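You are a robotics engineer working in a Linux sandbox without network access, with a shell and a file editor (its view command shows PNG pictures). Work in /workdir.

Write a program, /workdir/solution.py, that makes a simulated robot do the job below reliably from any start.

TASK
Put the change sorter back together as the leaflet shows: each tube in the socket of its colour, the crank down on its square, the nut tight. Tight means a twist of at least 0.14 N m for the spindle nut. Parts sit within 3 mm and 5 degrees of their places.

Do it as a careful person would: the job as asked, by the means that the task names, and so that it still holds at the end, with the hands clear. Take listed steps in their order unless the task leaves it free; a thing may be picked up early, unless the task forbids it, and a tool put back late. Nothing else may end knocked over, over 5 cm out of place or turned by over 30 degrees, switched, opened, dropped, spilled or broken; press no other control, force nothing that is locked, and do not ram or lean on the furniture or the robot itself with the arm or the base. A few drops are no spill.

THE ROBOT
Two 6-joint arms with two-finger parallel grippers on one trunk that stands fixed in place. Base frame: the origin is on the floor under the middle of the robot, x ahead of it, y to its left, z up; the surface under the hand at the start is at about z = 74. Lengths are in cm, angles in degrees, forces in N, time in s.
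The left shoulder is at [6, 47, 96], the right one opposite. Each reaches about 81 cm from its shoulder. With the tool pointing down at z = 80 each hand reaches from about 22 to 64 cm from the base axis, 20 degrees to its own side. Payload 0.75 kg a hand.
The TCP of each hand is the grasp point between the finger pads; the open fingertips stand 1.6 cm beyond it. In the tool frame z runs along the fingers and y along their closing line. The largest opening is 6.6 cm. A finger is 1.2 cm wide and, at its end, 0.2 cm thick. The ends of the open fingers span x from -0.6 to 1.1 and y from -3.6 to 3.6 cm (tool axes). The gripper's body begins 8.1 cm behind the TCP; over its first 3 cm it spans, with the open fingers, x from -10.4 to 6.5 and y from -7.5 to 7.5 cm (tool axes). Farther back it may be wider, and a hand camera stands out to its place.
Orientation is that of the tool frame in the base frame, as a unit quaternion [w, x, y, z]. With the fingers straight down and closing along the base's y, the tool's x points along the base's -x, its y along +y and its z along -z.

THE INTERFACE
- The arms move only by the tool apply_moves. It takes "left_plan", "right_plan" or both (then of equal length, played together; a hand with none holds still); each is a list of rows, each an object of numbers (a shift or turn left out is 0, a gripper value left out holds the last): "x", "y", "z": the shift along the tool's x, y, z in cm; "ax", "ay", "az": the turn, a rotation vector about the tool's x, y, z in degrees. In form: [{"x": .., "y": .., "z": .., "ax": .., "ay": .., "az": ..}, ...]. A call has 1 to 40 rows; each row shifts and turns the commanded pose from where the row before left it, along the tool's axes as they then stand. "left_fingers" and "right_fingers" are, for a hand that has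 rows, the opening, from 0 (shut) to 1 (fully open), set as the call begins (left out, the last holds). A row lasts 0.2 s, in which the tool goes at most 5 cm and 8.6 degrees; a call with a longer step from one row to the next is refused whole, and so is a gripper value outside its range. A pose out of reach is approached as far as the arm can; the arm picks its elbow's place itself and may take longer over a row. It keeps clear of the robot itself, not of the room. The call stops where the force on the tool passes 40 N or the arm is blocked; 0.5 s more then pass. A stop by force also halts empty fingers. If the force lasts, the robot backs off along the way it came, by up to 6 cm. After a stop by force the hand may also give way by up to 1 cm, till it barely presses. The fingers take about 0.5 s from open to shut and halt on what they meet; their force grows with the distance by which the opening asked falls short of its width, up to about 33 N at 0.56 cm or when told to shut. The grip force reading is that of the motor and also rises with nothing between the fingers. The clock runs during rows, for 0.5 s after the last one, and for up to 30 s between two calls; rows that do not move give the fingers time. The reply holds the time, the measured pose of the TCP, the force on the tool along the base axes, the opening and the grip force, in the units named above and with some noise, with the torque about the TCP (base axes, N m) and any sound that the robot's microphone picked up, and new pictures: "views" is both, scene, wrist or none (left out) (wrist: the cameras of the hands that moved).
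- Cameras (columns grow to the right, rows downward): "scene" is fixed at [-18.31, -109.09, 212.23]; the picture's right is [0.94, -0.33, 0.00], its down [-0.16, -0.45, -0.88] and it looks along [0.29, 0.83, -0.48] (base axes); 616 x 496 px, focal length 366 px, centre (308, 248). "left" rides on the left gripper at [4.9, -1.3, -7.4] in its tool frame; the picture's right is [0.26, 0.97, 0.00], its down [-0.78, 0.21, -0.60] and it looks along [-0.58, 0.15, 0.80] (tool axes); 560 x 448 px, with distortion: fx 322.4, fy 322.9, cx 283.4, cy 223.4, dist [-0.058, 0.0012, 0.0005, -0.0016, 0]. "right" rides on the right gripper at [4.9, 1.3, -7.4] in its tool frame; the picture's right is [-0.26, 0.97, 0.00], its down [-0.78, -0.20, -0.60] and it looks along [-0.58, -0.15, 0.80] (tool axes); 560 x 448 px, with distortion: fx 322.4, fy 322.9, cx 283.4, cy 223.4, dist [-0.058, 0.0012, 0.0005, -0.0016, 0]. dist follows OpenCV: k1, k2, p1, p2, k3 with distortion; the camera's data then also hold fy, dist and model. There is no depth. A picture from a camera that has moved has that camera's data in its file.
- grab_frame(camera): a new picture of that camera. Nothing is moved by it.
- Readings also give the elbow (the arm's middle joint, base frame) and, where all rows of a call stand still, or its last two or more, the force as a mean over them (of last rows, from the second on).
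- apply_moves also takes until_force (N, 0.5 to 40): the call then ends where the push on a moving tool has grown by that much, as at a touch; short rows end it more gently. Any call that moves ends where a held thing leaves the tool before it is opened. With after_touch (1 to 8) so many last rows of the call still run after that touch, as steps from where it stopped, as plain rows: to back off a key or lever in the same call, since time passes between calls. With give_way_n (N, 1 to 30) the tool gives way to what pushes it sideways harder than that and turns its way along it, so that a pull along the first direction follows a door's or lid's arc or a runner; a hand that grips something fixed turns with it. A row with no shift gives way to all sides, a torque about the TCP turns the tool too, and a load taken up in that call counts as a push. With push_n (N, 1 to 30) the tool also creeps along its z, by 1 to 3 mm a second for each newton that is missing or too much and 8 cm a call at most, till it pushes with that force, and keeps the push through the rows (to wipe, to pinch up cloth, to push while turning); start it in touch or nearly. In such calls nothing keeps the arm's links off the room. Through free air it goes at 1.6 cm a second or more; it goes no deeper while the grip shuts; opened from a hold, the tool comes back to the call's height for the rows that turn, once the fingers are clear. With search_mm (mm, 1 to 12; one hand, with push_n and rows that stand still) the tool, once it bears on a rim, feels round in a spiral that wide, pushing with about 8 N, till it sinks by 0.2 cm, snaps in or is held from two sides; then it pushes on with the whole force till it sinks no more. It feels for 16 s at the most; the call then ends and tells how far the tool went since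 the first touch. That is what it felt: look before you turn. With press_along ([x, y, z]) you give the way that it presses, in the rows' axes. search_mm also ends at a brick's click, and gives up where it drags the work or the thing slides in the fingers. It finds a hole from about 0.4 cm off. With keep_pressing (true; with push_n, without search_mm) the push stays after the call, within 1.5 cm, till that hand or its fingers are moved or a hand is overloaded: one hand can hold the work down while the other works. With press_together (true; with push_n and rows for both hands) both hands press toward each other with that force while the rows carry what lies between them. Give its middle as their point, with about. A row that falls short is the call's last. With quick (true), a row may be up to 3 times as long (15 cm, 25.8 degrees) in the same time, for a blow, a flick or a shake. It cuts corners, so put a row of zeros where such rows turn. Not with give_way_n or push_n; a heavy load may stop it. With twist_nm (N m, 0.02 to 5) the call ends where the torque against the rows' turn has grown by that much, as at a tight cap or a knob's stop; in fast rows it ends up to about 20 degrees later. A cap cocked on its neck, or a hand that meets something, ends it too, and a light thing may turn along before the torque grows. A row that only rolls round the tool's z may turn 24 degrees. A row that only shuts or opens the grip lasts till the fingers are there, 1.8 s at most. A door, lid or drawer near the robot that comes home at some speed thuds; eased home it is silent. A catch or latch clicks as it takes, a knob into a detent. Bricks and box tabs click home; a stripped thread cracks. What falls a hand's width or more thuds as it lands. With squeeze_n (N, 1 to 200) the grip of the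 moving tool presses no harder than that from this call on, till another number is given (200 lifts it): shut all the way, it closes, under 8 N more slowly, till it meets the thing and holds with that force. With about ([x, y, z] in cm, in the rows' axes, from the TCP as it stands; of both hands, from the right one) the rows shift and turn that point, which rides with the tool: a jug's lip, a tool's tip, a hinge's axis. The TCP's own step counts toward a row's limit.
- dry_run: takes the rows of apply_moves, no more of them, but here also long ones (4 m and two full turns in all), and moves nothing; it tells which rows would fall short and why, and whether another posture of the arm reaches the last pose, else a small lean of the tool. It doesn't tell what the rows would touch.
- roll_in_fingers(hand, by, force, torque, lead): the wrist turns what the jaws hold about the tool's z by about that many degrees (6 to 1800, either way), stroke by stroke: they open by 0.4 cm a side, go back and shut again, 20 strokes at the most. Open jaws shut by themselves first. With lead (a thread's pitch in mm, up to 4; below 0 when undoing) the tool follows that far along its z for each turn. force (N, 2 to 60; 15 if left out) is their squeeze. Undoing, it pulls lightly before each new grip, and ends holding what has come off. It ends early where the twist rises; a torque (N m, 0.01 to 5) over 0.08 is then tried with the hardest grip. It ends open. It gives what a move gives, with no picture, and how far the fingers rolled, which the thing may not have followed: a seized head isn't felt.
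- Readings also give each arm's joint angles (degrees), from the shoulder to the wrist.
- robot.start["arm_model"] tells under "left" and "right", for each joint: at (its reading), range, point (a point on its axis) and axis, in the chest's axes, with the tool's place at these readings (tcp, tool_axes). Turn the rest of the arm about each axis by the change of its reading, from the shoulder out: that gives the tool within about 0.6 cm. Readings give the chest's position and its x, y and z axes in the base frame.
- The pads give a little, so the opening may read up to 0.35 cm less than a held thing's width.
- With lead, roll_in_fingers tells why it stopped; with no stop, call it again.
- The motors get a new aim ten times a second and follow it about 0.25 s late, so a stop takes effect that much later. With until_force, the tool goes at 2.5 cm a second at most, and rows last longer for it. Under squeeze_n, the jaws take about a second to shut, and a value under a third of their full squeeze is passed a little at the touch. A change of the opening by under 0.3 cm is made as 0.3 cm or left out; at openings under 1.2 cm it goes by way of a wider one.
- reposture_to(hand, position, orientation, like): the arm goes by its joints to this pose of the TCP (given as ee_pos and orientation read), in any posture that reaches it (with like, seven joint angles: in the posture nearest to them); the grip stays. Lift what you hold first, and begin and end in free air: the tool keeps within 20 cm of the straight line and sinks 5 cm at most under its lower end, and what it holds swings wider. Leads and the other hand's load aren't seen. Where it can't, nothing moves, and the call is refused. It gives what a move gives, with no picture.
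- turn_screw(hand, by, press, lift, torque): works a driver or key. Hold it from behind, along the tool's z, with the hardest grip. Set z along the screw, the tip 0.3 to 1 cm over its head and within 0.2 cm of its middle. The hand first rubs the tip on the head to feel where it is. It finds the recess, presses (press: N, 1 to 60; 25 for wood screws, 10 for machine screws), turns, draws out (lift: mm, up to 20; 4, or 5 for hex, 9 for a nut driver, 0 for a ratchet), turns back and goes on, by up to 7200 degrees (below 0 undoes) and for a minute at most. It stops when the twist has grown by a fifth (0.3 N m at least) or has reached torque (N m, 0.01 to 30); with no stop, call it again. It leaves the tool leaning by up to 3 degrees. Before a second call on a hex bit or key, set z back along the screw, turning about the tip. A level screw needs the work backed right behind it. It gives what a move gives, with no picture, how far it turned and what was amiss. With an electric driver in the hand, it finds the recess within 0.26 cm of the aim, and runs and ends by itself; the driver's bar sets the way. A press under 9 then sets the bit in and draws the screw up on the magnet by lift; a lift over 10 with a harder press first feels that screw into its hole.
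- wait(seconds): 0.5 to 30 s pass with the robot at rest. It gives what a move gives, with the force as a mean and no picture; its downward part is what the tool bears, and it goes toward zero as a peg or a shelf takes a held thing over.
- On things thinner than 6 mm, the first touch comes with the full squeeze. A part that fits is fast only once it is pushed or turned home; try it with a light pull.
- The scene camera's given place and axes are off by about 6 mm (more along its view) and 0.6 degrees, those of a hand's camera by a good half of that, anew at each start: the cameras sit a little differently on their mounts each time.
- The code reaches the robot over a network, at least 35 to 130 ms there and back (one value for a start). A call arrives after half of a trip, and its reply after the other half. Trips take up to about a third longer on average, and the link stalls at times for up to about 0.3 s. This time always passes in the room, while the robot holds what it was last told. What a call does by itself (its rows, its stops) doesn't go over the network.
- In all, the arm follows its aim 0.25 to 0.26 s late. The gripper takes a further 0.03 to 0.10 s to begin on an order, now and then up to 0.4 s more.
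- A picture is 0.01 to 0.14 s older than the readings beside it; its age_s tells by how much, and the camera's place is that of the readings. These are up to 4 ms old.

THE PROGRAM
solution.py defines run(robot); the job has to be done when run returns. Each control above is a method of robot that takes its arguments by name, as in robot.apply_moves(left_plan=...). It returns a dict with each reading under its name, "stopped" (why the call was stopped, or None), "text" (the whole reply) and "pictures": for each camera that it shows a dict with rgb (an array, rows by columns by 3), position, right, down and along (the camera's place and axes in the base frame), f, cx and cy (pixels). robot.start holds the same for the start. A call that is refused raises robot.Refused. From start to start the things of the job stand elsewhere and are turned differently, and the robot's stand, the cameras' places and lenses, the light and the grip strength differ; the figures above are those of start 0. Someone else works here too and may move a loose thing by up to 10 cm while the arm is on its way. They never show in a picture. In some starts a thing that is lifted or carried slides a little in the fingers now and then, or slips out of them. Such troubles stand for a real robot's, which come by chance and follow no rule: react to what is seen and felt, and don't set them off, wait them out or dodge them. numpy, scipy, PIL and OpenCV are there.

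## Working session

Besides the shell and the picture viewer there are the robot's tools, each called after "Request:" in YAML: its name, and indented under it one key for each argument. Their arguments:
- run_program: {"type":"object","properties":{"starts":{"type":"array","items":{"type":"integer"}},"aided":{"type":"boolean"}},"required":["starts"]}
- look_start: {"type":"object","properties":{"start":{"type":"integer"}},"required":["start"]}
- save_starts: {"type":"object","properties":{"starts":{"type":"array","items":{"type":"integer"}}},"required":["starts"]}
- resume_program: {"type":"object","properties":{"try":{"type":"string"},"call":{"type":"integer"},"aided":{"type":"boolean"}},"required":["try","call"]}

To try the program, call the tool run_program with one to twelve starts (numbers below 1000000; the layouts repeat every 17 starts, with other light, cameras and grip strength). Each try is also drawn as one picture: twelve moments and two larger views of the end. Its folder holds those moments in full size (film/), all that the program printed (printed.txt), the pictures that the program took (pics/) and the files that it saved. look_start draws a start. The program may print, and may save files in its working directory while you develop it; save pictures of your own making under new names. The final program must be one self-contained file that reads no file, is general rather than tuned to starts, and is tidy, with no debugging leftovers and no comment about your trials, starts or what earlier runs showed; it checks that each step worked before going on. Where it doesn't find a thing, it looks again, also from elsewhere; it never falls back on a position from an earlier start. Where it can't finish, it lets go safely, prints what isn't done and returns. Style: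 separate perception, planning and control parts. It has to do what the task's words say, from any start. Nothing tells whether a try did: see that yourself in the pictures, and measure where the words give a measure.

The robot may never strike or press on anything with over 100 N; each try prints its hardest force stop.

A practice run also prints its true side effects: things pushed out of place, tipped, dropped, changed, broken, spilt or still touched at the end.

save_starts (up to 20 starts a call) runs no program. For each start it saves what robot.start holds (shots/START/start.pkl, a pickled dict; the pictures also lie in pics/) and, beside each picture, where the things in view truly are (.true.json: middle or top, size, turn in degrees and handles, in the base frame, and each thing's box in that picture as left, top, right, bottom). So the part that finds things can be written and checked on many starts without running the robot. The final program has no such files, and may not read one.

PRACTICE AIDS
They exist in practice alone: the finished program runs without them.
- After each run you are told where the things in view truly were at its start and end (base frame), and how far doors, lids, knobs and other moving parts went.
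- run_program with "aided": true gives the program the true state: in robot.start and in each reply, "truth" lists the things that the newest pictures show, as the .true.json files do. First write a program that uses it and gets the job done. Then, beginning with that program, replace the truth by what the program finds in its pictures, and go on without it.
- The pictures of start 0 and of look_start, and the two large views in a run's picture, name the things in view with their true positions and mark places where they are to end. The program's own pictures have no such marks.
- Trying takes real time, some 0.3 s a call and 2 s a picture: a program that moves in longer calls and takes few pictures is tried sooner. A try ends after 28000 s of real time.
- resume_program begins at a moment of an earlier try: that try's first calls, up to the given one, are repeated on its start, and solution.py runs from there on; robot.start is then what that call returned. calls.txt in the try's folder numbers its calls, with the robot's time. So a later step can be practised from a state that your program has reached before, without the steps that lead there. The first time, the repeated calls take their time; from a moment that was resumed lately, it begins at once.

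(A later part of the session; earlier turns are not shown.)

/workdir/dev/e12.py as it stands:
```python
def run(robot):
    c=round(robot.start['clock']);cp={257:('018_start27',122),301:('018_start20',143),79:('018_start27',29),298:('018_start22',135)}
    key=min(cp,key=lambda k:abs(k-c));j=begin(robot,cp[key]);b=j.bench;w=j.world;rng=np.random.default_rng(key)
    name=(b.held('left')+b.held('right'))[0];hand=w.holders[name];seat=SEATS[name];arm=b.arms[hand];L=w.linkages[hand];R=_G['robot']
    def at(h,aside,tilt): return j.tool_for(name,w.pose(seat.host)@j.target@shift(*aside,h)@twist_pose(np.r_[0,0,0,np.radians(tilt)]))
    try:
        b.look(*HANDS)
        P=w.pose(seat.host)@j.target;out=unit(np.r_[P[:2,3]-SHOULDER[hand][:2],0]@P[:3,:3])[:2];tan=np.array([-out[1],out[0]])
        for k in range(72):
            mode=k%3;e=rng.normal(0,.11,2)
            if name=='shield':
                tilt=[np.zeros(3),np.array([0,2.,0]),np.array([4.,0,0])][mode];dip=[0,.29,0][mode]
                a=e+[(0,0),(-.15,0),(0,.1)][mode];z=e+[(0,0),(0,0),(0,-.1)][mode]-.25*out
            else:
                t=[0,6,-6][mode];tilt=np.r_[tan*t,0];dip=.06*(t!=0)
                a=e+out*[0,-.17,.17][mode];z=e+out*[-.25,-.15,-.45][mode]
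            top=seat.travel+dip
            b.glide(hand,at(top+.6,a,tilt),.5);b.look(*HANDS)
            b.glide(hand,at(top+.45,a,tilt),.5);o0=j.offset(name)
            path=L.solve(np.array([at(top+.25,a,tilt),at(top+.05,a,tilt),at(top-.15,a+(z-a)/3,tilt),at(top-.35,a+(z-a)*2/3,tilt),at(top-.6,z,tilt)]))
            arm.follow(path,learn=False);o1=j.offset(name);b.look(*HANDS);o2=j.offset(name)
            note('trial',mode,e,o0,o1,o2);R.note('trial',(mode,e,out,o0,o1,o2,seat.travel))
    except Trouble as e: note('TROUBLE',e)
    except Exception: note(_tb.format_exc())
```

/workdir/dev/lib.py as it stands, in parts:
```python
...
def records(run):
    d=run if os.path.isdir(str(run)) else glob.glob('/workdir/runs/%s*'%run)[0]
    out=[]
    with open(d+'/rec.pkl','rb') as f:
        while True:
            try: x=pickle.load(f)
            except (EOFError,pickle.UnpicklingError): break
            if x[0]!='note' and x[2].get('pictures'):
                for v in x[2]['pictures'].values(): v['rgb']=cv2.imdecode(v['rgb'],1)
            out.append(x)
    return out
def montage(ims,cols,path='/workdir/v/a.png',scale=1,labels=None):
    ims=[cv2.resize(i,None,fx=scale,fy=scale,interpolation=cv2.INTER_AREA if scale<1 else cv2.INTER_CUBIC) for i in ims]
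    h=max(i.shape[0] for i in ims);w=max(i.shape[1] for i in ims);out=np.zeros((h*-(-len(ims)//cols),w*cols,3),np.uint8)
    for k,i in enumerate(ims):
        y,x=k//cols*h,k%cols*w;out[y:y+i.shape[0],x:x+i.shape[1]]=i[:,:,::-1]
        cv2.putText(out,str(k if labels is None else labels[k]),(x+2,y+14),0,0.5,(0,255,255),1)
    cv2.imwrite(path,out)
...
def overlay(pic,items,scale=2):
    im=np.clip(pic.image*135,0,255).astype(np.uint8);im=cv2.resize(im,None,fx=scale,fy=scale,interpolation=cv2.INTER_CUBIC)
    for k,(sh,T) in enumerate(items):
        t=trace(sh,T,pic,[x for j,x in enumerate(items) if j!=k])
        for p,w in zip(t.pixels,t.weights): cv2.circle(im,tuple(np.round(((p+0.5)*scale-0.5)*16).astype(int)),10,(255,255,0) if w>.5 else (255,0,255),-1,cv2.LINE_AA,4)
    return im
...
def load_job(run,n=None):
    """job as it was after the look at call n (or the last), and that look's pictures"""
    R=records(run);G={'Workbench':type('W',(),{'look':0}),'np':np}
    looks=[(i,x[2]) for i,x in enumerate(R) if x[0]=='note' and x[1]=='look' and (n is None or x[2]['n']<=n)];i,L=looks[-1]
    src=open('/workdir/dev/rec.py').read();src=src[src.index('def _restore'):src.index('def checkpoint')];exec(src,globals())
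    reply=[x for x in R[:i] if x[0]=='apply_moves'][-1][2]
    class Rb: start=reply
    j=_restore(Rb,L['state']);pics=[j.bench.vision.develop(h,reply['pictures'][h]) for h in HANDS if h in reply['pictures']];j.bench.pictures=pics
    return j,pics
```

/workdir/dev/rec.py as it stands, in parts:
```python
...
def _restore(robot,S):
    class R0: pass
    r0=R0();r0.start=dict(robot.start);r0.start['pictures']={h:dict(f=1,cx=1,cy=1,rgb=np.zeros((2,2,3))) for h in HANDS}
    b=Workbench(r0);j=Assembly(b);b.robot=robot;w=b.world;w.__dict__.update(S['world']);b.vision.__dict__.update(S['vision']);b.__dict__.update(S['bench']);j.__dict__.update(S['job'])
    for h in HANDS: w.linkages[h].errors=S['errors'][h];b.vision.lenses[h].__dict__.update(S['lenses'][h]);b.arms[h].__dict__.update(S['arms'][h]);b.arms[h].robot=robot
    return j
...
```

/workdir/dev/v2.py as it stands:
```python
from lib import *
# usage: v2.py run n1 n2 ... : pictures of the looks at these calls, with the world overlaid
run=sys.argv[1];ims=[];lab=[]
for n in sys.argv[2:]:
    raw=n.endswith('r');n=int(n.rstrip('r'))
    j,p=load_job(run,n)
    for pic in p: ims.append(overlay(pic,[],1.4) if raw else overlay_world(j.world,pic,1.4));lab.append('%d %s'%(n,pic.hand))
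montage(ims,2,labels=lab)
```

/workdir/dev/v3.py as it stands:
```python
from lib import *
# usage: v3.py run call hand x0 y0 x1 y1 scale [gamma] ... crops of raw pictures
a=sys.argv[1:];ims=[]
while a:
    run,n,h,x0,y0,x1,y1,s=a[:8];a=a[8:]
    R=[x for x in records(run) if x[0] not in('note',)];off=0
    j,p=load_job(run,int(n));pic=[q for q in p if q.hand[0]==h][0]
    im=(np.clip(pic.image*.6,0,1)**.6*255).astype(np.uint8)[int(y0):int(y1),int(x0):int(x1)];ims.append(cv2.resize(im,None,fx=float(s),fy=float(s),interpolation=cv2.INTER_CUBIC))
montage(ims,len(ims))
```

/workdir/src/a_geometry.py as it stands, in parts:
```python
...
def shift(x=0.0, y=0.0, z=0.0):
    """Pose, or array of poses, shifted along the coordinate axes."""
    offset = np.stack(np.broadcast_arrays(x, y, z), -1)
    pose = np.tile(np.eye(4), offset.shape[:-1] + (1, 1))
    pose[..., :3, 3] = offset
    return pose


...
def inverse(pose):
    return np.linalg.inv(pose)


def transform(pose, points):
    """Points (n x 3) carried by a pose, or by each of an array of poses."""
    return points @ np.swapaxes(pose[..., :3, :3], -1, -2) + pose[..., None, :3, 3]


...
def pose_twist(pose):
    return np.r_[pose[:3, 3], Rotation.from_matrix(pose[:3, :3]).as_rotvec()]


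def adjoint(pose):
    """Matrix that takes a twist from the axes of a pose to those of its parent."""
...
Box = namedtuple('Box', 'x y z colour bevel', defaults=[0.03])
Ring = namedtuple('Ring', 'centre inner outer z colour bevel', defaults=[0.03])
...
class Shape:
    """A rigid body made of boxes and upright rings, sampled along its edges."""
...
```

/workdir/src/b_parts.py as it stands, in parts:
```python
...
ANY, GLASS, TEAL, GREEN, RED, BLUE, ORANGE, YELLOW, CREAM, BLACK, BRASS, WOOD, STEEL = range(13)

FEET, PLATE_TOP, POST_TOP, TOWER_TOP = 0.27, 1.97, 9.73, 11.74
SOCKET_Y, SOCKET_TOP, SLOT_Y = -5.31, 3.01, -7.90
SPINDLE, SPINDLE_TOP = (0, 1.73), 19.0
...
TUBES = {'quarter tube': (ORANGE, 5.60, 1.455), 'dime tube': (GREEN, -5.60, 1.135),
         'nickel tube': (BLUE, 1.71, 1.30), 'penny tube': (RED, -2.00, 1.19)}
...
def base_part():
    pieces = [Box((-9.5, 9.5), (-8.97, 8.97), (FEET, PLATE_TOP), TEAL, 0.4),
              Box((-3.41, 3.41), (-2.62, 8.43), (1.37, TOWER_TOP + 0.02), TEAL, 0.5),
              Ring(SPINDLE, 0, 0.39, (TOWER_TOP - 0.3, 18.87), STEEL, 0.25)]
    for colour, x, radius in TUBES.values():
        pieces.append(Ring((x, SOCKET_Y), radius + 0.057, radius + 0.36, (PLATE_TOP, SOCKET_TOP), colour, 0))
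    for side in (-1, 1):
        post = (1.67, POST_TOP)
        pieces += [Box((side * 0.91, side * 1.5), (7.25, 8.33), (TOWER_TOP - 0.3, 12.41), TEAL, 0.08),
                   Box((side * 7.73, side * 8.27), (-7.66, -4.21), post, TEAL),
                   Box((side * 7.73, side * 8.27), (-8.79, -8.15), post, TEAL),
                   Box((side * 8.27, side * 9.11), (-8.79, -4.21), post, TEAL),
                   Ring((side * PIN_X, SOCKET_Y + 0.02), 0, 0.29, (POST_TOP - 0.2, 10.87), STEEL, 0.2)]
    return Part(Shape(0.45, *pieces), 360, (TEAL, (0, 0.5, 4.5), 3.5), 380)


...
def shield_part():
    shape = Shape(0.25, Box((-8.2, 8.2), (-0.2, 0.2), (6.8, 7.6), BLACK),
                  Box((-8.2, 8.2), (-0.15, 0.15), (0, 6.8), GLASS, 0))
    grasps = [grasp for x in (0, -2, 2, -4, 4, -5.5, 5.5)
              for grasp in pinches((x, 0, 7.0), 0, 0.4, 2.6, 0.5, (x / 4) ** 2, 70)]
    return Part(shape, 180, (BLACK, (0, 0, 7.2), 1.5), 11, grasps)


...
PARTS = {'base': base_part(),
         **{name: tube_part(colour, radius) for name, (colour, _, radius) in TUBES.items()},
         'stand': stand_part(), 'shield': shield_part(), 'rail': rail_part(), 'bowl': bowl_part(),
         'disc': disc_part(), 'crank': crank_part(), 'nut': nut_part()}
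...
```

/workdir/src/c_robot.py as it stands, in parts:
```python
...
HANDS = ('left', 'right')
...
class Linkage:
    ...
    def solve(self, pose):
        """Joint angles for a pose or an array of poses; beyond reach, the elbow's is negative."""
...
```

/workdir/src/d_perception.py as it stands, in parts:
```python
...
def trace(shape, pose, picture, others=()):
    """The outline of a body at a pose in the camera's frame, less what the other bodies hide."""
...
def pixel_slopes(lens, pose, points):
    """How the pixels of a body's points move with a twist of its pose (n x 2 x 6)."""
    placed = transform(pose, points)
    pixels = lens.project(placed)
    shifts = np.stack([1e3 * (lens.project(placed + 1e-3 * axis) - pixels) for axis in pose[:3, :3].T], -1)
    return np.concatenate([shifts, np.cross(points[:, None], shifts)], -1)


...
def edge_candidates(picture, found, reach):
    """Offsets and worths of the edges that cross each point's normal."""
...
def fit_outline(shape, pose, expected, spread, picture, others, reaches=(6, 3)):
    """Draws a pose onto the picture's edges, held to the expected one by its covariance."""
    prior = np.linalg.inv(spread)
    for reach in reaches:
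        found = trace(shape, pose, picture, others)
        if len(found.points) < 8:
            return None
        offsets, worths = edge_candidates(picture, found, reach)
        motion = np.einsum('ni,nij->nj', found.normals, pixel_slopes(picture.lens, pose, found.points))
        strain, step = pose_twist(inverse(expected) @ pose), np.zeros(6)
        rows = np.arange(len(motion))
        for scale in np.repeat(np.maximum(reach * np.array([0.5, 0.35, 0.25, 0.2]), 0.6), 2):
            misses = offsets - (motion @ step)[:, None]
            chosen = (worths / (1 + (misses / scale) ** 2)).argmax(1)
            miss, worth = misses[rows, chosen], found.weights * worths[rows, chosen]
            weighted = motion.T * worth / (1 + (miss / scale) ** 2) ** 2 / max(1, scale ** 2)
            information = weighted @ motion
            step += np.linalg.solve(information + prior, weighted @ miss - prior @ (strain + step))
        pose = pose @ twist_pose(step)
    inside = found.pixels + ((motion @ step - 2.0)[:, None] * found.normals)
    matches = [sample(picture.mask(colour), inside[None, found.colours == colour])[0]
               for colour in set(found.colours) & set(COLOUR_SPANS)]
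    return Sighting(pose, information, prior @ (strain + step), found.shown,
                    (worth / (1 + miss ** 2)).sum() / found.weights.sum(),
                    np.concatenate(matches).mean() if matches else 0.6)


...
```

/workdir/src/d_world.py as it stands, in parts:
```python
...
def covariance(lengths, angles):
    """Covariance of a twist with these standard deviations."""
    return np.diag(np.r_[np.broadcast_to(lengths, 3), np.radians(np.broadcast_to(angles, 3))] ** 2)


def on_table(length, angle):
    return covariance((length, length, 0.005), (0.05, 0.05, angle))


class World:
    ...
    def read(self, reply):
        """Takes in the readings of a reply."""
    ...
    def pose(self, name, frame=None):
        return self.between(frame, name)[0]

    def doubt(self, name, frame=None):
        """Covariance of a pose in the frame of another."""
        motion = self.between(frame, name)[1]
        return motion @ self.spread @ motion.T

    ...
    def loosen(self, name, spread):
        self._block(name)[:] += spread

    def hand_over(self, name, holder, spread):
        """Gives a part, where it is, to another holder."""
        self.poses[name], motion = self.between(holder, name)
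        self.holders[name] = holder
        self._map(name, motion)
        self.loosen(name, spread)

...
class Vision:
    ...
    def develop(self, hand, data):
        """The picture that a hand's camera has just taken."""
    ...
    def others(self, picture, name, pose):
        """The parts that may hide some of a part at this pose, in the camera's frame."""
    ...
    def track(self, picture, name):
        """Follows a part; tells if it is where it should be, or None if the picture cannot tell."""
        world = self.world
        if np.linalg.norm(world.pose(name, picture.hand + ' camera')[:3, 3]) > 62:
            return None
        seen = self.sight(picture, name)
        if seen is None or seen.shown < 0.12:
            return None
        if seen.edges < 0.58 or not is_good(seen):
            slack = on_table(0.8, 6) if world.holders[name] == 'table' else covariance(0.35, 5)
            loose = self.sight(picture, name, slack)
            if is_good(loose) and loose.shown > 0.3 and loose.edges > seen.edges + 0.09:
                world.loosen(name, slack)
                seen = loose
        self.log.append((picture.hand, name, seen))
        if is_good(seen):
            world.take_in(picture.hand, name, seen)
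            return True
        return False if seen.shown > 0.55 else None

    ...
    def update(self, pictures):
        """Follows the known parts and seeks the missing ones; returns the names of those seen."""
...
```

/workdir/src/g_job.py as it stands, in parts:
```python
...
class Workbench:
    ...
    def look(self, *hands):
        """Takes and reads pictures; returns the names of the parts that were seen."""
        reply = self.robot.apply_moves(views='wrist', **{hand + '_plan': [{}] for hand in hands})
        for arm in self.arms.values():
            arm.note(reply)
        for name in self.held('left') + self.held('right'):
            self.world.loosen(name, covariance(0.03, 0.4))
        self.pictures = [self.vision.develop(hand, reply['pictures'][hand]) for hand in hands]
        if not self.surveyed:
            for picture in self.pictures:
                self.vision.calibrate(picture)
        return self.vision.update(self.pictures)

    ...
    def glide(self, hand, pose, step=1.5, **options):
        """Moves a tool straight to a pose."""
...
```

View /workdir/v/a.png

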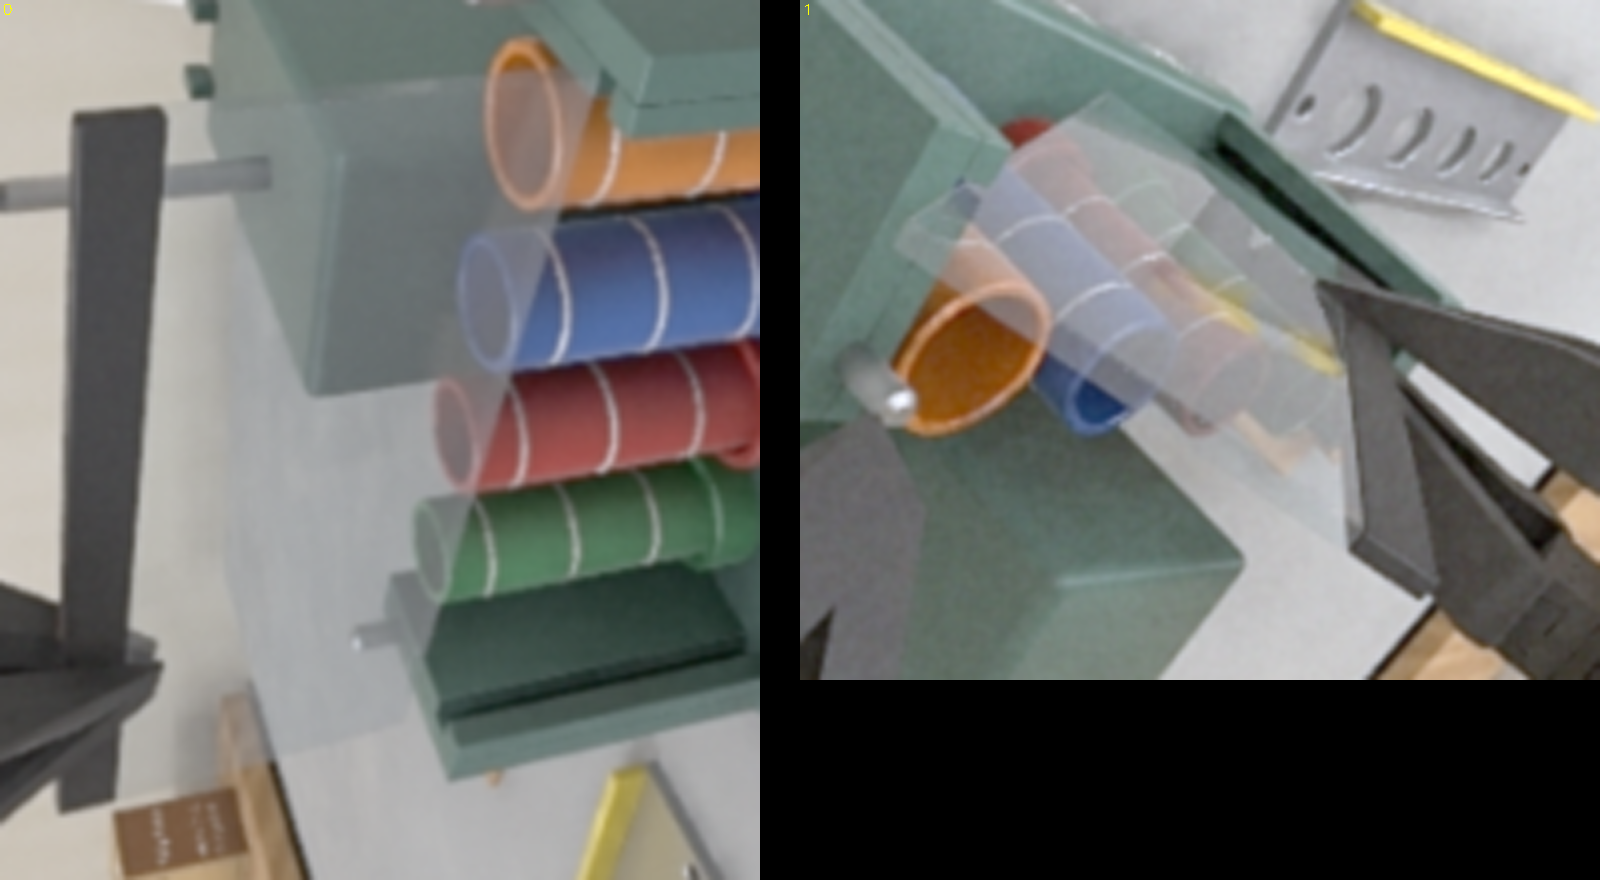

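```bash
cd /workdir/dev && cat > refit.py <<'E'
from lib import *
def all_looks(run,every=1,lo=0,hi=1e9):
    R=records(run);src=open('/workdir/dev/rec.py').read();exec(src[src.index('def _restore'):src.index('def checkpoint')],globals());last=None;k=0
    for x in R:
        if x[0]=='apply_moves': last=x[2]
        if x[0]=='note' and x[1]=='look' and lo<=x[2]['n']<=hi:
            k+=1
            if k%every: continue
            class Rb: start=last
            j=_restore(Rb,x[2]['state'])
            yield x[2]['n'],j,[j.bench.vision.develop(h,last['pictures'][h]) for h in HANDS if h in last['pictures']]
def collect(name,specs,near=32,least=.25):
    out=[]
    for spec in specs:
        for n,j,pics in all_looks(*spec):
            w=j.world
            if name not in w.poses: continue
            for p in pics:
                cam=p.hand+' camera';T=w.pose(name,cam)
                if np.linalg.norm(transform(T,PARTS[name].shape.centre[None]))>near: continue
                oth=j.bench.vision.others(p,name,T);t=trace(PARTS[name].shape,T,p,oth)
                if t.shown>least:
                    p.edge_field=None;out.append([p,T,T,w.doubt(name,cam)+covariance(.1,.7),oth,(spec[0],n,p.hand)])
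    return out
def refit(build,P,data,free,reaches=(8,6,4,3,2,2),prior=.3):
    P=dict(P)
    for reach in reaches:
        S=build(**P);D=[build(**{**P,k:P[k]+1e-4}) for k in free];H=np.eye(len(free))/prior**2;g=np.zeros(len(free));q=[]
        for d in data:
            p,T0,T,C,oth,_=d;s=fit_outline(S,T,T0,C,p,oth,(reach,))
            if s is None: continue
            d[2]=T=s.pose;f=trace(S,T,p,oth);off,wo=edge_candidates(p,f,reach);sc=max(.35*reach,.6)
            c=(wo/(1+(off/sc)**2)).argmax(1);r=np.arange(len(c));m=off[r,c];wt=f.weights*wo[r,c]/(1+(m/sc)**2)**2
            J=np.einsum('ni,nij->nj',f.normals,pixel_slopes(p.lens,T,f.points));K=[]
            for E in D:
                e=trace(E,T,p,oth)
                K.append(((e.pixels-f.pixels)*f.normals).sum(1)/1e-4 if len(e.pixels)==len(f.pixels) else None)
            if any(k is None for k in K): continue
            K=np.array(K).T;K[np.abs(K)>300]=0;Pi=np.linalg.inv(C);A=np.linalg.inv(J.T*wt@J+Pi);B=K.T*wt@J
            H+=K.T*wt@K-B@A@B.T;g+=K.T*wt@m-B@A@(J.T*wt@m-Pi@pose_twist(inverse(T0)@T));q.append(s.edges)
        st=np.linalg.solve(H,g)*1.5
        for k,x in zip(free,st): P[k]+=x
        print(reach,len(q),'edges %.3f'%np.mean(q),' '.join('%s=%.3f'%(k,P[k]) for k in free),flush=True)
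    print('sd',dict(zip(free,np.sqrt(np.diag(np.linalg.inv(H))).round(3).tolist())));return P
E
cat > r_shield.py <<'E'
from refit import *
def build(L,h,t,g,H,Lg): return Shape(.25,Box((-L,L),(-t,t),(H-h,H),BLACK),Box((-Lg,Lg),(-g,g),(0,H-h),GLASS,0))
data=collect('shield',[('020_start20',14),('018_start22',1,120,139),('018_start24',1,115,150),('018_start20',1,130,145)],36);print(len(data))
P=refit(build,dict(L=8.2,h=1.15,t=.2,g=.15,H=7.6,Lg=8.2),data,['L','h','t','g','H','Lg'])
S=build(**P);montage([overlay(d[0],[(S,d[2])],1.2) for d in data[::max(1,len(data)//6)][:6]],3)
E
python3 r_shield.py
```

```text
38
8 38 edges 0.693 L=8.174 h=1.197 t=0.195 g=0.197 H=7.632 Lg=8.192
6 38 edges 0.720 L=8.182 h=1.182 t=0.193 g=0.191 H=7.619 Lg=8.200
4 38 edges 0.727 L=8.190 h=1.188 t=0.191 g=0.189 H=7.625 Lg=8.207
3 38 edges 0.724 L=8.189 h=1.186 t=0.189 g=0.187 H=7.625 Lg=8.206
2 37 edges 0.725 L=8.189 h=1.187 t=0.188 g=0.184 H=7.627 Lg=8.208
2 37 edges 0.724 L=8.191 h=1.188 t=0.187 g=0.183 H=7.628 Lg=8.209
sd {'L': 0.024, 'h': 0.004, 't': 0.001, 'g': 0.004, 'H': 0.015, 'Lg': 0.026}
```

```bash
cd /workdir && python3 - <<'E'
import re
p='src/b_parts.py';s=open(p).read()
s=s.replace("""Box((-8.2, 8.2), (-0.2, 0.2), (6.8, 7.6), BLACK),
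                  Box((-8.2, 8.2), (-0.15, 0.15), (0, 6.8), GLASS, 0))""","""Box((-8.2, 8.2), (-0.19, 0.19), (6.42, 7.61), BLACK),
                  Box((-8.2, 8.2), (-0.19, 0.19), (0, 6.42), GLASS, 0))""").replace("(BLACK, (0, 0, 7.2), 1.5), 11,","(BLACK, (0, 0, 7.0), 1.5), 14,")
open(p,'w').write(s)
E
cd dev; cat > r_base.py <<'E'
from refit import *
P=dict(px=9.5,py=8.97,pb=.27,pt=1.97,pbev=.4,tx=3.41,ty0=-2.62,ty1=8.43,tt=11.76,tbev=.5,sy=1.73,sr=.39,st=18.87,ky=-5.31,kt=3.01,kin=.057,kout=.36,q=5.6,d=-5.6,n=1.71,p=-2.0,
 lx0=.91,lx1=1.5,ly0=7.25,ly1=8.33,lt=12.41,x0=7.73,x1=8.27,x2=9.11,y0=-8.79,y1=-8.15,y2=-7.66,y3=-4.21,top=9.73,ix=8.41,iy=-5.29,ir=.29,it=10.87)
def build(**k):
    class A: pass
    a=A();a.__dict__.update(k)
    pieces=[Box((-a.px,a.px),(-a.py,a.py),(a.pb,a.pt),TEAL,a.pbev),Box((-a.tx,a.tx),(a.ty0,a.ty1),(1.37,a.tt),TEAL,a.tbev),Ring((0,a.sy),0,a.sr,(11.44,a.st),STEEL,.25)]
    for n,(c,_,r) in TUBES.items(): pieces.append(Ring((k[n[0]],a.ky),r+a.kin,r+a.kout,(a.pt,a.kt),c,0))
    for s in (-1,1):
        post=(1.67,a.top)
        pieces+=[Box((s*a.lx0,s*a.lx1),(a.ly0,a.ly1),(11.44,a.lt),TEAL,.08),Box((s*a.x0,s*a.x1),(a.y2,a.y3),post,TEAL),Box((s*a.x0,s*a.x1),(a.y0,a.y1),post,TEAL),Box((s*a.x1,s*a.x2),(a.y0,a.y3),post,TEAL),Ring((s*a.ix,a.iy),0,a.ir,(9.53,a.it),STEEL,.2)]
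    return Shape(.45,*pieces)
data=collect('base',[('018_start20',4,0,145),('018_start22',4,0,139),('018_start24',3,0,200),('018_start27',4,0,125)],38,.3);print(len(data))
P=refit(build,P,data,list(P),(4,3,2,2),.1)
E
time python3 r_base.py
```

```text
46
4 45 edges 0.632 px=9.494 py=8.991 pb=0.232 pt=1.972 pbev=0.469 tx=3.372 ty0=-2.607 ty1=8.410 tt=11.757 tbev=0.396 sy=1.714 sr=0.390 st=18.874 ky=-5.318 kt=3.005 kin=0.072 kout=0.361 q=5.608 d=-5.596 n=1.708 p=-2.000 lx0=0.914 lx1=1.479 ly0=7.238 ly1=8.302 lt=12.444 x0=7.716 x1=8.270 x2=9.112 y0=-8.796 y1=-8.158 y2=-7.676 y3=-4.206 top=9.743 ix=8.401 iy=-5.296 ir=0.302 it=10.878
3 41 edges 0.639 px=9.495 py=8.992 pb=0.227 pt=1.970 pbev=0.471 tx=3.367 ty0=-2.596 ty1=8.409 tt=11.749 tbev=0.376 sy=1.724 sr=0.389 st=18.877 ky=-5.310 kt=3.002 kin=0.072 kout=0.362 q=5.610 d=-5.598 n=1.708 p=-2.000 lx0=0.913 lx1=1.483 ly0=7.238 ly1=8.310 lt=12.442 x0=7.720 x1=8.274 x2=9.114 y0=-8.788 y1=-8.153 y2=-7.668 y3=-4.201 top=9.738 ix=8.403 iy=-5.294 ir=0.307 it=10.875
2 45 edges 0.640 px=9.499 py=8.996 pb=0.224 pt=1.974 pbev=0.488 tx=3.370 ty0=-2.595 ty1=8.415 tt=11.752 tbev=0.387 sy=1.727 sr=0.390 st=18.874 ky=-5.308 kt=3.004 kin=0.070 kout=0.362 q=5.609 d=-5.597 n=1.707 p=-2.000 lx0=0.913 lx1=1.481 ly0=7.238 ly1=8.315 lt=12.442 x0=7.719 x1=8.272 x2=9.112 y0=-8.787 y1=-8.149 y2=-7.665 y3=-4.198 top=9.742 ix=8.402 iy=-5.294 ir=0.308 it=10.877
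2 45 edges 0.637 px=9.500 py=8.997 pb=0.223 pt=1.973 pbev=0.490 tx=3.374 ty0=-2.597 ty1=8.420 tt=11.753 tbev=0.400 sy=1.728 sr=0.389 st=18.874 ky=-5.308 kt=3.003 kin=0.069 kout=0.363 q=5.609 d=-5.597 n=1.708 p=-2.001 lx0=0.915 lx1=1.482 ly0=7.235 ly1=8.317 lt=12.441 x0=7.718 x1=8.271 x2=9.112 y0=-8.787 y1=-8.149 y2=-7.665 y3=-4.197 top=9.740 ix=8.403 iy=-5.295 ir=0.308 it=10.876
sd {'px': 0.009, 'py': 0.01, 'pb': 0.021, 'pt': 0.018, 'pbev': 0.025, 'tx': 0.008, 'ty0': 0.01, 'ty1': 0.013, 'tt': 0.016, 'tbev': 0.029, 'sy': 0.01, 'sr': 0.003, 'st': 0.018, 'ky': 0.006, 'kt': 0.018, 'kin': 0.003, 'kout': 0.002, 'q': 0.007, 'd': 0.007, 'n': 0.005, 'p': 0.005, 'lx0': 0.011, 'lx1': 0.011, 'ly0': 0.017, 'ly1': 0.016, 'lt': 0.017, 'x0': 0.007, 'x1': 0.008, 'x2': 0.008, 'y0': 0.008, 'y1': 0.008, 'y2': 0.009, 'y3': 0.007, 'top': 0.015, 'ix': 0.009, 'iy': 0.009, 'ir': 0.003, 'it': 0.016}
real	0m43.028s
user	0m41.821s
sys	0m0.514s
```

```bash
cd /workdir && python3 - <<'E'
p='src/b_parts.py';s=open(p).read()
s=s.replace("FEET, PLATE_TOP, POST_TOP, TOWER_TOP = 0.27, 1.97, 9.73, 11.74","FEET, PLATE_TOP, POST_TOP, TOWER_TOP = 0.22, 1.97, 9.74, 11.75")
s=s.replace("-5.31, 3.01, -7.90","-5.31, 3.0, -7.905")
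s=s.replace("Box((-9.5, 9.5), (-8.97, 8.97), (FEET, PLATE_TOP), TEAL, 0.4)","Box((-9.5, 9.5), (-9.0, 9.0), (FEET, PLATE_TOP), TEAL, 0.49)")
s=s.replace("Box((-3.41, 3.41), (-2.62, 8.43), (1.37, TOWER_TOP + 0.02), TEAL, 0.5)","Box((-3.38, 3.38), (-2.6, 8.42), (1.37, TOWER_TOP), TEAL, 0.4)")
s=s.replace("radius + 0.057","radius + 0.07").replace("(7.25, 8.33), (TOWER_TOP - 0.3, 12.41)","(7.24, 8.32), (TOWER_TOP - 0.3, 12.44)").replace("0, 0.29, (POST_TOP - 0.2","0, 0.305, (POST_TOP - 0.2")
open(p,'w').write(s)
p='src/d_world.py';s=open(p).read()
s=s.replace('''    def hand_over(self''','''    def play(self, name, scale):
        """Covariance of how a held part may slide on the pads and swing about their normal."""
        carry = adjoint(inverse(self.poses[name]) @ shift(z=0.7))
        return scale ** 2 * carry @ covariance((0.1, 0.02, 0.1), (0.4, 2.5, 0.4)) @ carry.T

    def hand_over(self''')
s=s.replace("slack = on_table(0.8, 6) if world.holders[name] == 'table' else covariance(0.35, 5)",
"""holder = world.holders[name]
            slack = (world.play(name, 3) if holder in HANDS else
                     on_table(0.8, 6) if holder == 'table' else covariance(0.35, 5))""")
open(p,'w').write(s)
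p='src/g_job.py';s=open(p).read()
s=s.replace("self.world.loosen(name, covariance(0.03, 0.4))","self.world.loosen(name, self.world.play(name, 0.4))")
open(p,'w').write(s)
p='dev/e12.py';s=open(p).read()
s=s.replace("        b.look(*HANDS)\n        P=","        w.loosen(name,w.play(name,2));b.look(*HANDS);b.look(*HANDS)\n        P=")
s=s.replace("for k in range(72):\n            mode=k%3;e=rng.normal(0,.11,2)","for k in range(54):\n            mode=k%3;e=rng.normal(0,.07,2)\n            if key==257 and mode==1: mode=0")
s=s.replace("tilt=[np.zeros(3),np.array([0,2.,0]),np.array([4.,0,0])][mode];dip=[0,.29,0][mode]","tilt=[np.zeros(3),np.array([0,2.,0]),np.array([6.,2,0])][mode];dip=[0,.29,.29][mode]")
s=s.replace("a=e+[(0,0),(-.15,0),(0,.1)][mode];z=e+[(0,0),(0,0),(0,-.1)][mode]-.25*out","a=e+[(0,0),(-.15,0),(-.15,.15)][mode];z=e+[(0,0),(0,0),(0,-.1)][mode]-.25*out")
s=s.replace("b.glide(hand,at(top+.6,a,tilt),.5);b.look(*HANDS)\n            b.glide(hand,at(top+.45,a,tilt),.5);o0","b.glide(hand,at(top+.6,a,tilt),.5,learn=False);b.look(*HANDS)\n            b.glide(hand,at(top+.45,a,tilt),.5);o0")
open(p,'w').write(s)
E
dev/mk.sh dev/e12.py
```

```text
(no output)
```

Request:
resume_program:
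  try: "018_start27"
  call: 122

```text
start 27: the program ran to its end; ended at 666 s after 272 calls; force stops 0; side effects: sorter penny is still touched; picture: runs/021_start27/film.png
truly, at the start (base frame, cm): change sorter base middle [50.5, -0.3, 83.5], turned -86.0 degrees; dime tube middle [35.7, 6.1, 77.7], turned 157.0 degrees; penny tube middle [40.9, -16.4, 77.7], turned 82.0 degrees; nickel tube middle [37.0, 10.9, 77.7], turned 72.0 degrees; quarter tube middle [35.5, 22.6, 77.7], turned 106.0 degrees; front shield middle [54.2, 21.3, 78.2], turned -84.0 degrees; coin rail middle [44.7, 22.3, 74.8], turned 84.0 degrees; hopper bowl middle [53.0, -21.0, 75.9], turned -76.0 degrees; pocket disc middle [56.4, -36.2, 76.7], turned -63.0 degrees; hand crank middle [39.8, -37.4, 75.6], turned 79.0 degrees; spindle nut middle [33.4, -12.3, 74.7], turned -180.0 degrees; shield stand middle [54.4, 21.3, 75.1], turned -84.0 degrees; leaflet middle [76.1, -20.3, 87.3], turned -85.0 degrees
truly, at the end (base frame, cm): change sorter base middle [50.5, -0.3, 83.5], turned -86.0 degrees; dime tube middle [44.9, 4.9, 79.7], turned 136.0 degrees; penny tube middle [44.8, 0.9, 80.6], turned 109.0 degrees; nickel tube middle [45.4, -2.4, 79.7], turned 17.0 degrees; quarter tube middle [45.7, -6.2, 79.7], turned -10.0 degrees; front shield middle [54.2, 21.3, 78.2], turned -84.0 degrees; coin rail middle [44.7, 22.3, 74.8], turned 84.0 degrees; hopper bowl middle [53.0, -21.0, 75.9], turned -76.0 degrees; pocket disc middle [56.4, -36.2, 76.7], turned -63.0 degrees; hand crank middle [39.8, -37.4, 75.6], turned 79.0 degrees; shield stand middle [54.4, 21.3, 75.1], turned -84.0 degrees; leaflet middle [76.1, -20.3, 87.3], turned -85.0 degrees
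```

```bash
cd /workdir; cat > dev/s3.py <<'E'
from lib import *
for run in sys.argv[1:]:
    T=[x[2] for x in records(run) if x[0]=='note' and x[1]=='trial'];print(run,'out',T[0][2])
    for m in range(4):
        for mode,e,out,o0,o1,o2,tr in T:
            if mode==m:
                B=np.array([out,[-out[1],out[0]]]) if tr<3 else np.eye(2)
                print(m,'aim',e@B.T,'above',B@o0[:2],'%.2f'%(o0[2]-tr),'end',B@o1[:2],'%.2f'%(o1[2]-tr),'seen',B@o2[:2],'%.2f'%(o2[2]-tr),np.degrees(o2[3:5]).round(1),'IN' if o2[2]-tr<-.2 else '')
E
cd dev; python3 s3.py 021
```

```text
021 out [0.68 0.73]
0 aim [-0.04 -0.07] above [-0.16 -0.14] 0.26 end [-0.08 -0.01] -0.51 seen [-0.1   0.04] -0.49 [0.5 0. ] IN
0 aim [0.08 0.11] above [0.19 0.3 ] 0.91 end [0.2  0.02] 0.08 seen [0.12 0.11] 0.07 [0.6 0.6] 
0 aim [-0.02 -0.08] above [-0.01  0.02] 0.60 end [-0.11 -0.03] -0.63 seen [-0.07 -0.03] -0.61 [ 0.2 -0.2] IN
0 aim [-0.06  0.01] above [-0.06  0.11] 0.46 end [-0.07  0.02] -0.65 seen [-0.04 -0.01] -0.68 [ 0.3 -0.1] IN
0 aim [-0.09 -0.07] above [0.04 0.08] 0.46 end [-0.07 -0.01] -0.39 seen [-0.06 -0.02] -0.40 [ 0.4 -0.4] IN
0 aim [-0.05  0.02] above [-0.04  0.01] 0.52 end [-0.08  0.01] -0.73 seen [-0.09  0.04] -0.72 [ 0.1 -0. ] IN
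0 aim [-0.03  0.03] above [-0.01  0.03] 0.38 end [-0.04  0.01] -0.27 seen [-0.09  0.03] -0.28 [ 0.5 -0.2] IN
0 aim [0.03 0.  ] above [0.01 0.12] 0.53 end [ 0.13 -0.03] 0.04 seen [ 0.11 -0.03] 0.04 [ 0.3 -0.7] 
0 aim [-0.02  0.02] above [-0.01  0.05] 0.42 end [-0.05 -0.02] -0.68 seen [-0.05 -0.01] -0.73 [ 0.2 -0.3] IN
0 aim [0.07 0.11] above [0.2  0.03] 0.36 end [-0.09 -0.03] -0.67 seen [-0.09  0.04] -0.62 [0.1 0.1] IN
0 aim [-0.01 -0.04] above [-0.06 -0.06] 0.65 end [-0.06  0.  ] -0.54 seen [-0.06 -0.01] -0.55 [ 0.3 -0.2] IN
0 aim [-0.03  0.01] above [-0.28 -0.03] 0.09 end [-0.07 -0.  ] -0.63 seen [-0.04 -0.01] -0.57 [ 0.2 -0.5] IN
0 aim [ 0.12 -0.  ] above [0.12 0.01] 0.57 end [0.22 0.04] 0.11 seen [ 0.06 -0.01] 0.08 [ 0.4 -0.7] 
0 aim [0.01 0.02] above [ 0.15 -0.01] 0.73 end [-0.07 -0.02] -0.59 seen [-0.05  0.01] -0.68 [ 0.1 -0.3] IN
0 aim [0.04 0.09] above [0.05 0.12] 0.41 end [-0.05  0.01] -0.82 seen [-0.05  0.  ] -0.82 [-0.  -0.2] IN
0 aim [0.04 0.04] above [-0.14  0.05] 0.29 end [ 0.03 -0.  ] -0.03 seen [ 0.01 -0.01] -0.03 [ 0.2 -0.6] 
0 aim [0.01 0.06] above [0.02 0.11] 0.65 end [ 0.04 -0.03] -0.01 seen [ 0.05 -0.01] -0.01 [ 0.3 -0.6] 
0 aim [ 0.08 -0.02] above [ 0.04 -0.04] 0.60 end [ 0.19 -0.16] 0.09 seen [ 0.2  -0.14] 0.11 [ 0.5 -0.8] 
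0 aim [-0.13  0.02] above [0.03 0.07] 0.68 end [-0.05 -0.03] -0.28 seen [-0.04 -0.05] -0.28 [ 0.4 -0.6] IN
0 aim [-0.01 -0.11] above [-0.03 -0.16] 0.54 end [-0.07 -0.03] -0.60 seen [-0.06 -0.01] -0.51 [ 0.4 -0.2] IN
0 aim [0.06 0.02] above [-0.03  0.09] 0.28 end [0.27 0.07] 0.12 seen [0.25 0.07] 0.11 [ 0.6 -0.7] 
0 aim [-0.09 -0.07] above [-0.   -0.08] 0.67 end [-0.05 -0.02] -0.41 seen [-0.06 -0.02] -0.39 [ 0.4 -0.4] IN
0 aim [-0.03  0.05] above [0.07 0.07] 0.37 end [-0.05 -0.01] -0.53 seen [-0.05 -0.02] -0.58 [ 0.3 -0.5] IN
0 aim [ 0.04 -0.03] above [ 0.16 -0.15] 0.48 end [-0.04 -0.03] -0.01 seen [-0.05 -0.03] -0.01 [ 0.2 -0.5] 
0 aim [-0.13 -0.1 ] above [ 0.04 -0.09] 0.68 end [-0.05 -0.02] -0.17 seen [-0.05 -0.02] -0.19 [ 0.6 -0.6] 
0 aim [-0.08  0.02] above [-0.04  0.16] 0.62 end [-0.09 -0.01] -0.11 seen [-0.07 -0.01] -0.10 [ 0.5 -0.5] 
0 aim [ 0.   -0.04] above [0.01 0.02] 0.56 end [-0.07  0.01] -0.35 seen [-0.03 -0.03] -0.33 [0.3 0.6] IN
0 aim [ 0.04 -0.01] above [-0.01  0.01] 0.46 end [ 0.04 -0.05] -0.02 seen [ 0.06 -0.02] -0.01 [ 0.4 -0.6] 
0 aim [-0.    0.06] above [ 0.02 -0.02] 0.75 end [-0.05 -0.01] -0.52 seen [-0.05  0.01] -0.59 [ 0.4 -0.3] IN
0 aim [ 0.07 -0.09] above [ 0.1 -0.1] 0.19 end [ 0.02 -0.06] 0.02 seen [ 0.04 -0.06] 0.03 [ 0.4 -0.6] 
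0 aim [ 0.   -0.04] above [0.12 0.06] 0.65 end [-0.03 -0.04] -0.31 seen [-0.04 -0.03] -0.31 [ 0.5 -0.4] IN
0 aim [0.03 0.17] above [0.16 0.17] 0.59 end [-0.09  0.  ] -0.26 seen [-0.08  0.01] -0.25 [ 0.3 -0.3] IN
0 aim [ 0.16 -0.03] above [ 0.18 -0.05] 0.68 end [ 0.3  -0.02] 0.11 seen [ 0.29 -0.05] 0.09 [ 0.7 -0.8] 
0 aim [0.05 0.02] above [-0.09 -0.  ] 0.30 end [-0.08 -0.03] -0.54 seen [-0.07 -0.01] -0.41 [ 0.3 -0.3] IN
0 aim [-0. -0.] above [-0.06  0.09] 0.45 end [-0.03 -0.02] -0.73 seen [-0.05 -0.  ] -0.74 [ 0.2 -0.3] IN
0 aim [0.01 0.  ] above [-0.06 -0.01] -0.02 end [-0.06  0.02] -0.03 seen [0.07 0.  ] 0.12 [ 0.5 -0.6] 
2 aim [ 0.08 -0.05] above [ 0.15 -0.06] 0.19 end [-0.13  0.04] -0.31 seen [-0.01 -0.08] -0.31 [ 5.  -5.5] IN
2 aim [-0.06  0.02] above [0.26 0.14] 0.72 end [-0.03  0.  ] -0.18 seen [-0.03 -0.02] -0.19 [ 5.2 -4.9] 
2 aim [0.04 0.06] above [0.38 0.12] 0.64 end [-0.07  0.02] -0.25 seen [-0.02 -0.02] -0.28 [ 5.  -4.5] IN
2 aim [ 0.02 -0.07] above [ 0.22 -0.08] 0.54 end [-0.07 -0.01] -0.15 seen [-0.02 -0.04] -0.15 [ 5.2 -4.8] 
2 aim [-0.1 -0.1] above [ 0.19 -0.04] 0.66 end [-0.05 -0.02] -0.20 seen [-0.02 -0.02] -0.21 [ 5.2 -4.6] IN
2 aim [0.13 0.07] above [0.36 0.02] 0.50 end [-0.03  0.01] -0.27 seen [-0.06  0.04] -0.28 [ 4.8 -4.2] IN
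2 aim [0.04 0.04] above [ 0.21 -0.01] 0.42 end [-0.02  0.02] -0.24 seen [-0.02  0.02] -0.25 [ 5.1 -4.5] IN
2 aim [ 0.13 -0.07] above [ 0.17 -0.03] 0.49 end [-0.02 -0.04] -0.21 seen [-0.05  0.01] -0.20 [ 4.8 -4.3] IN
2 aim [-0.01 -0.03] above [ 0.23 -0.02] 0.49 end [-0.02 -0.02] -0.14 seen [-0.03 -0.03] -0.14 [ 5.1 -4.9] 
2 aim [-0.04  0.01] above [-0.   -0.02] 0.53 end [-0.02 -0.01] -0.26 seen [-0.01 -0.02] -0.31 [ 5.2 -4.6] IN
2 aim [0.08 0.04] above [0.15 0.04] 0.36 end [-0.02 -0.  ] -0.35 seen [-0.01 -0.  ] -0.34 [ 5.1 -4.5] IN
2 aim [ 0.07 -0.07] above [ 0.07 -0.21] 0.32 end [-0.01 -0.05] -0.13 seen [-0.06 -0.  ] -0.15 [ 5.  -4.3] 
2 aim [-0.04  0.06] above [0.03 0.19] 0.25 end [-0.03  0.02] -0.19 seen [-0.08  0.07] -0.20 [ 5.  -4.4] IN
2 aim [-0.   -0.02] above [ 0.19 -0.09] 0.42 end [-0.07  0.01] -0.13 seen [-0.05 -0.01] -0.11 [ 5.1 -4.9] 
2 aim [ 0.1  -0.03] above [ 0.26 -0.1 ] 0.78 end [-0.01 -0.03] -0.11 seen [-0.05 -0.  ] -0.12 [ 5.  -4.5] 
2 aim [-0.02  0.02] above [0.16 0.07] 0.46 end [-0.06 -0.01] -0.08 seen [-0.07  0.02] -0.07 [ 5.3 -4.9] 
2 aim [0.01 0.07] above [0.01 0.  ] 0.46 end [-0.04  0.01] -0.16 seen [-0.03 -0.01] -0.17 [ 5.1 -4.9] 
2 aim [-0.05 -0.04] above [-0.   -0.11] 0.43 end [-0.06 -0.02] -0.13 seen [-0.04 -0.03] -0.15 [ 5.2 -4.7] 
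```

Request:
resume_program:
  try: "018_start20"
  call: 143

```text
start 20: the program ran to its end; ended at 734 s after 272 calls; force stops 0; side effects: sorter shield is still touched; picture: runs/022_start20/film.png
truly, at the start (base frame, cm): change sorter base middle [52.5, 6.2, 83.5], turned -96.0 degrees; dime tube middle [39.3, 18.9, 77.7], turned 33.0 degrees; penny tube middle [34.3, 28.5, 77.7], turned 148.0 degrees; nickel tube middle [29.4, 38.4, 77.7], turned -18.0 degrees; quarter tube middle [32.7, 4.0, 77.7], turned -27.0 degrees; front shield middle [58.9, 29.8, 78.2], turned -99.0 degrees; coin rail middle [47.0, 34.2, 74.8], turned 89.0 degrees; hopper bowl middle [49.1, -18.2, 75.9], turned -143.0 degrees; pocket disc middle [55.4, -35.3, 76.7], turned 17.0 degrees; hand crank middle [30.8, 16.1, 75.6], turned 111.0 degrees; spindle nut middle [35.9, -22.6, 74.7], turned -17.0 degrees; shield stand middle [59.0, 29.7, 75.1], turned -99.0 degrees
truly, at the end (base frame, cm): change sorter base middle [52.5, 6.2, 83.5], turned -96.0 degrees; dime tube middle [47.8, 12.4, 79.7], turned 115.0 degrees; penny tube middle [47.5, 8.7, 79.7], turned 52.0 degrees; nickel tube middle [47.0, 5.0, 79.7], turned -162.0 degrees; quarter tube middle [46.7, 1.1, 79.7], turned -1.0 degrees; front shield middle [44.7, 7.0, 87.7], turned -96.0 degrees; coin rail middle [47.0, 34.2, 74.8], turned 89.0 degrees; hopper bowl middle [49.1, -18.2, 75.9], turned -143.0 degrees; pocket disc middle [55.4, -35.3, 76.7], turned 17.0 degrees; hand crank middle [30.8, 16.1, 75.6], turned 111.0 degrees; spindle nut middle [35.9, -22.6, 74.7], turned -17.0 degrees; shield stand middle [59.0, 29.7, 75.1], turned -100.0 degrees; leaflet middle [76.1,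 -11.4, 87.3], turned -94.0 degrees
```

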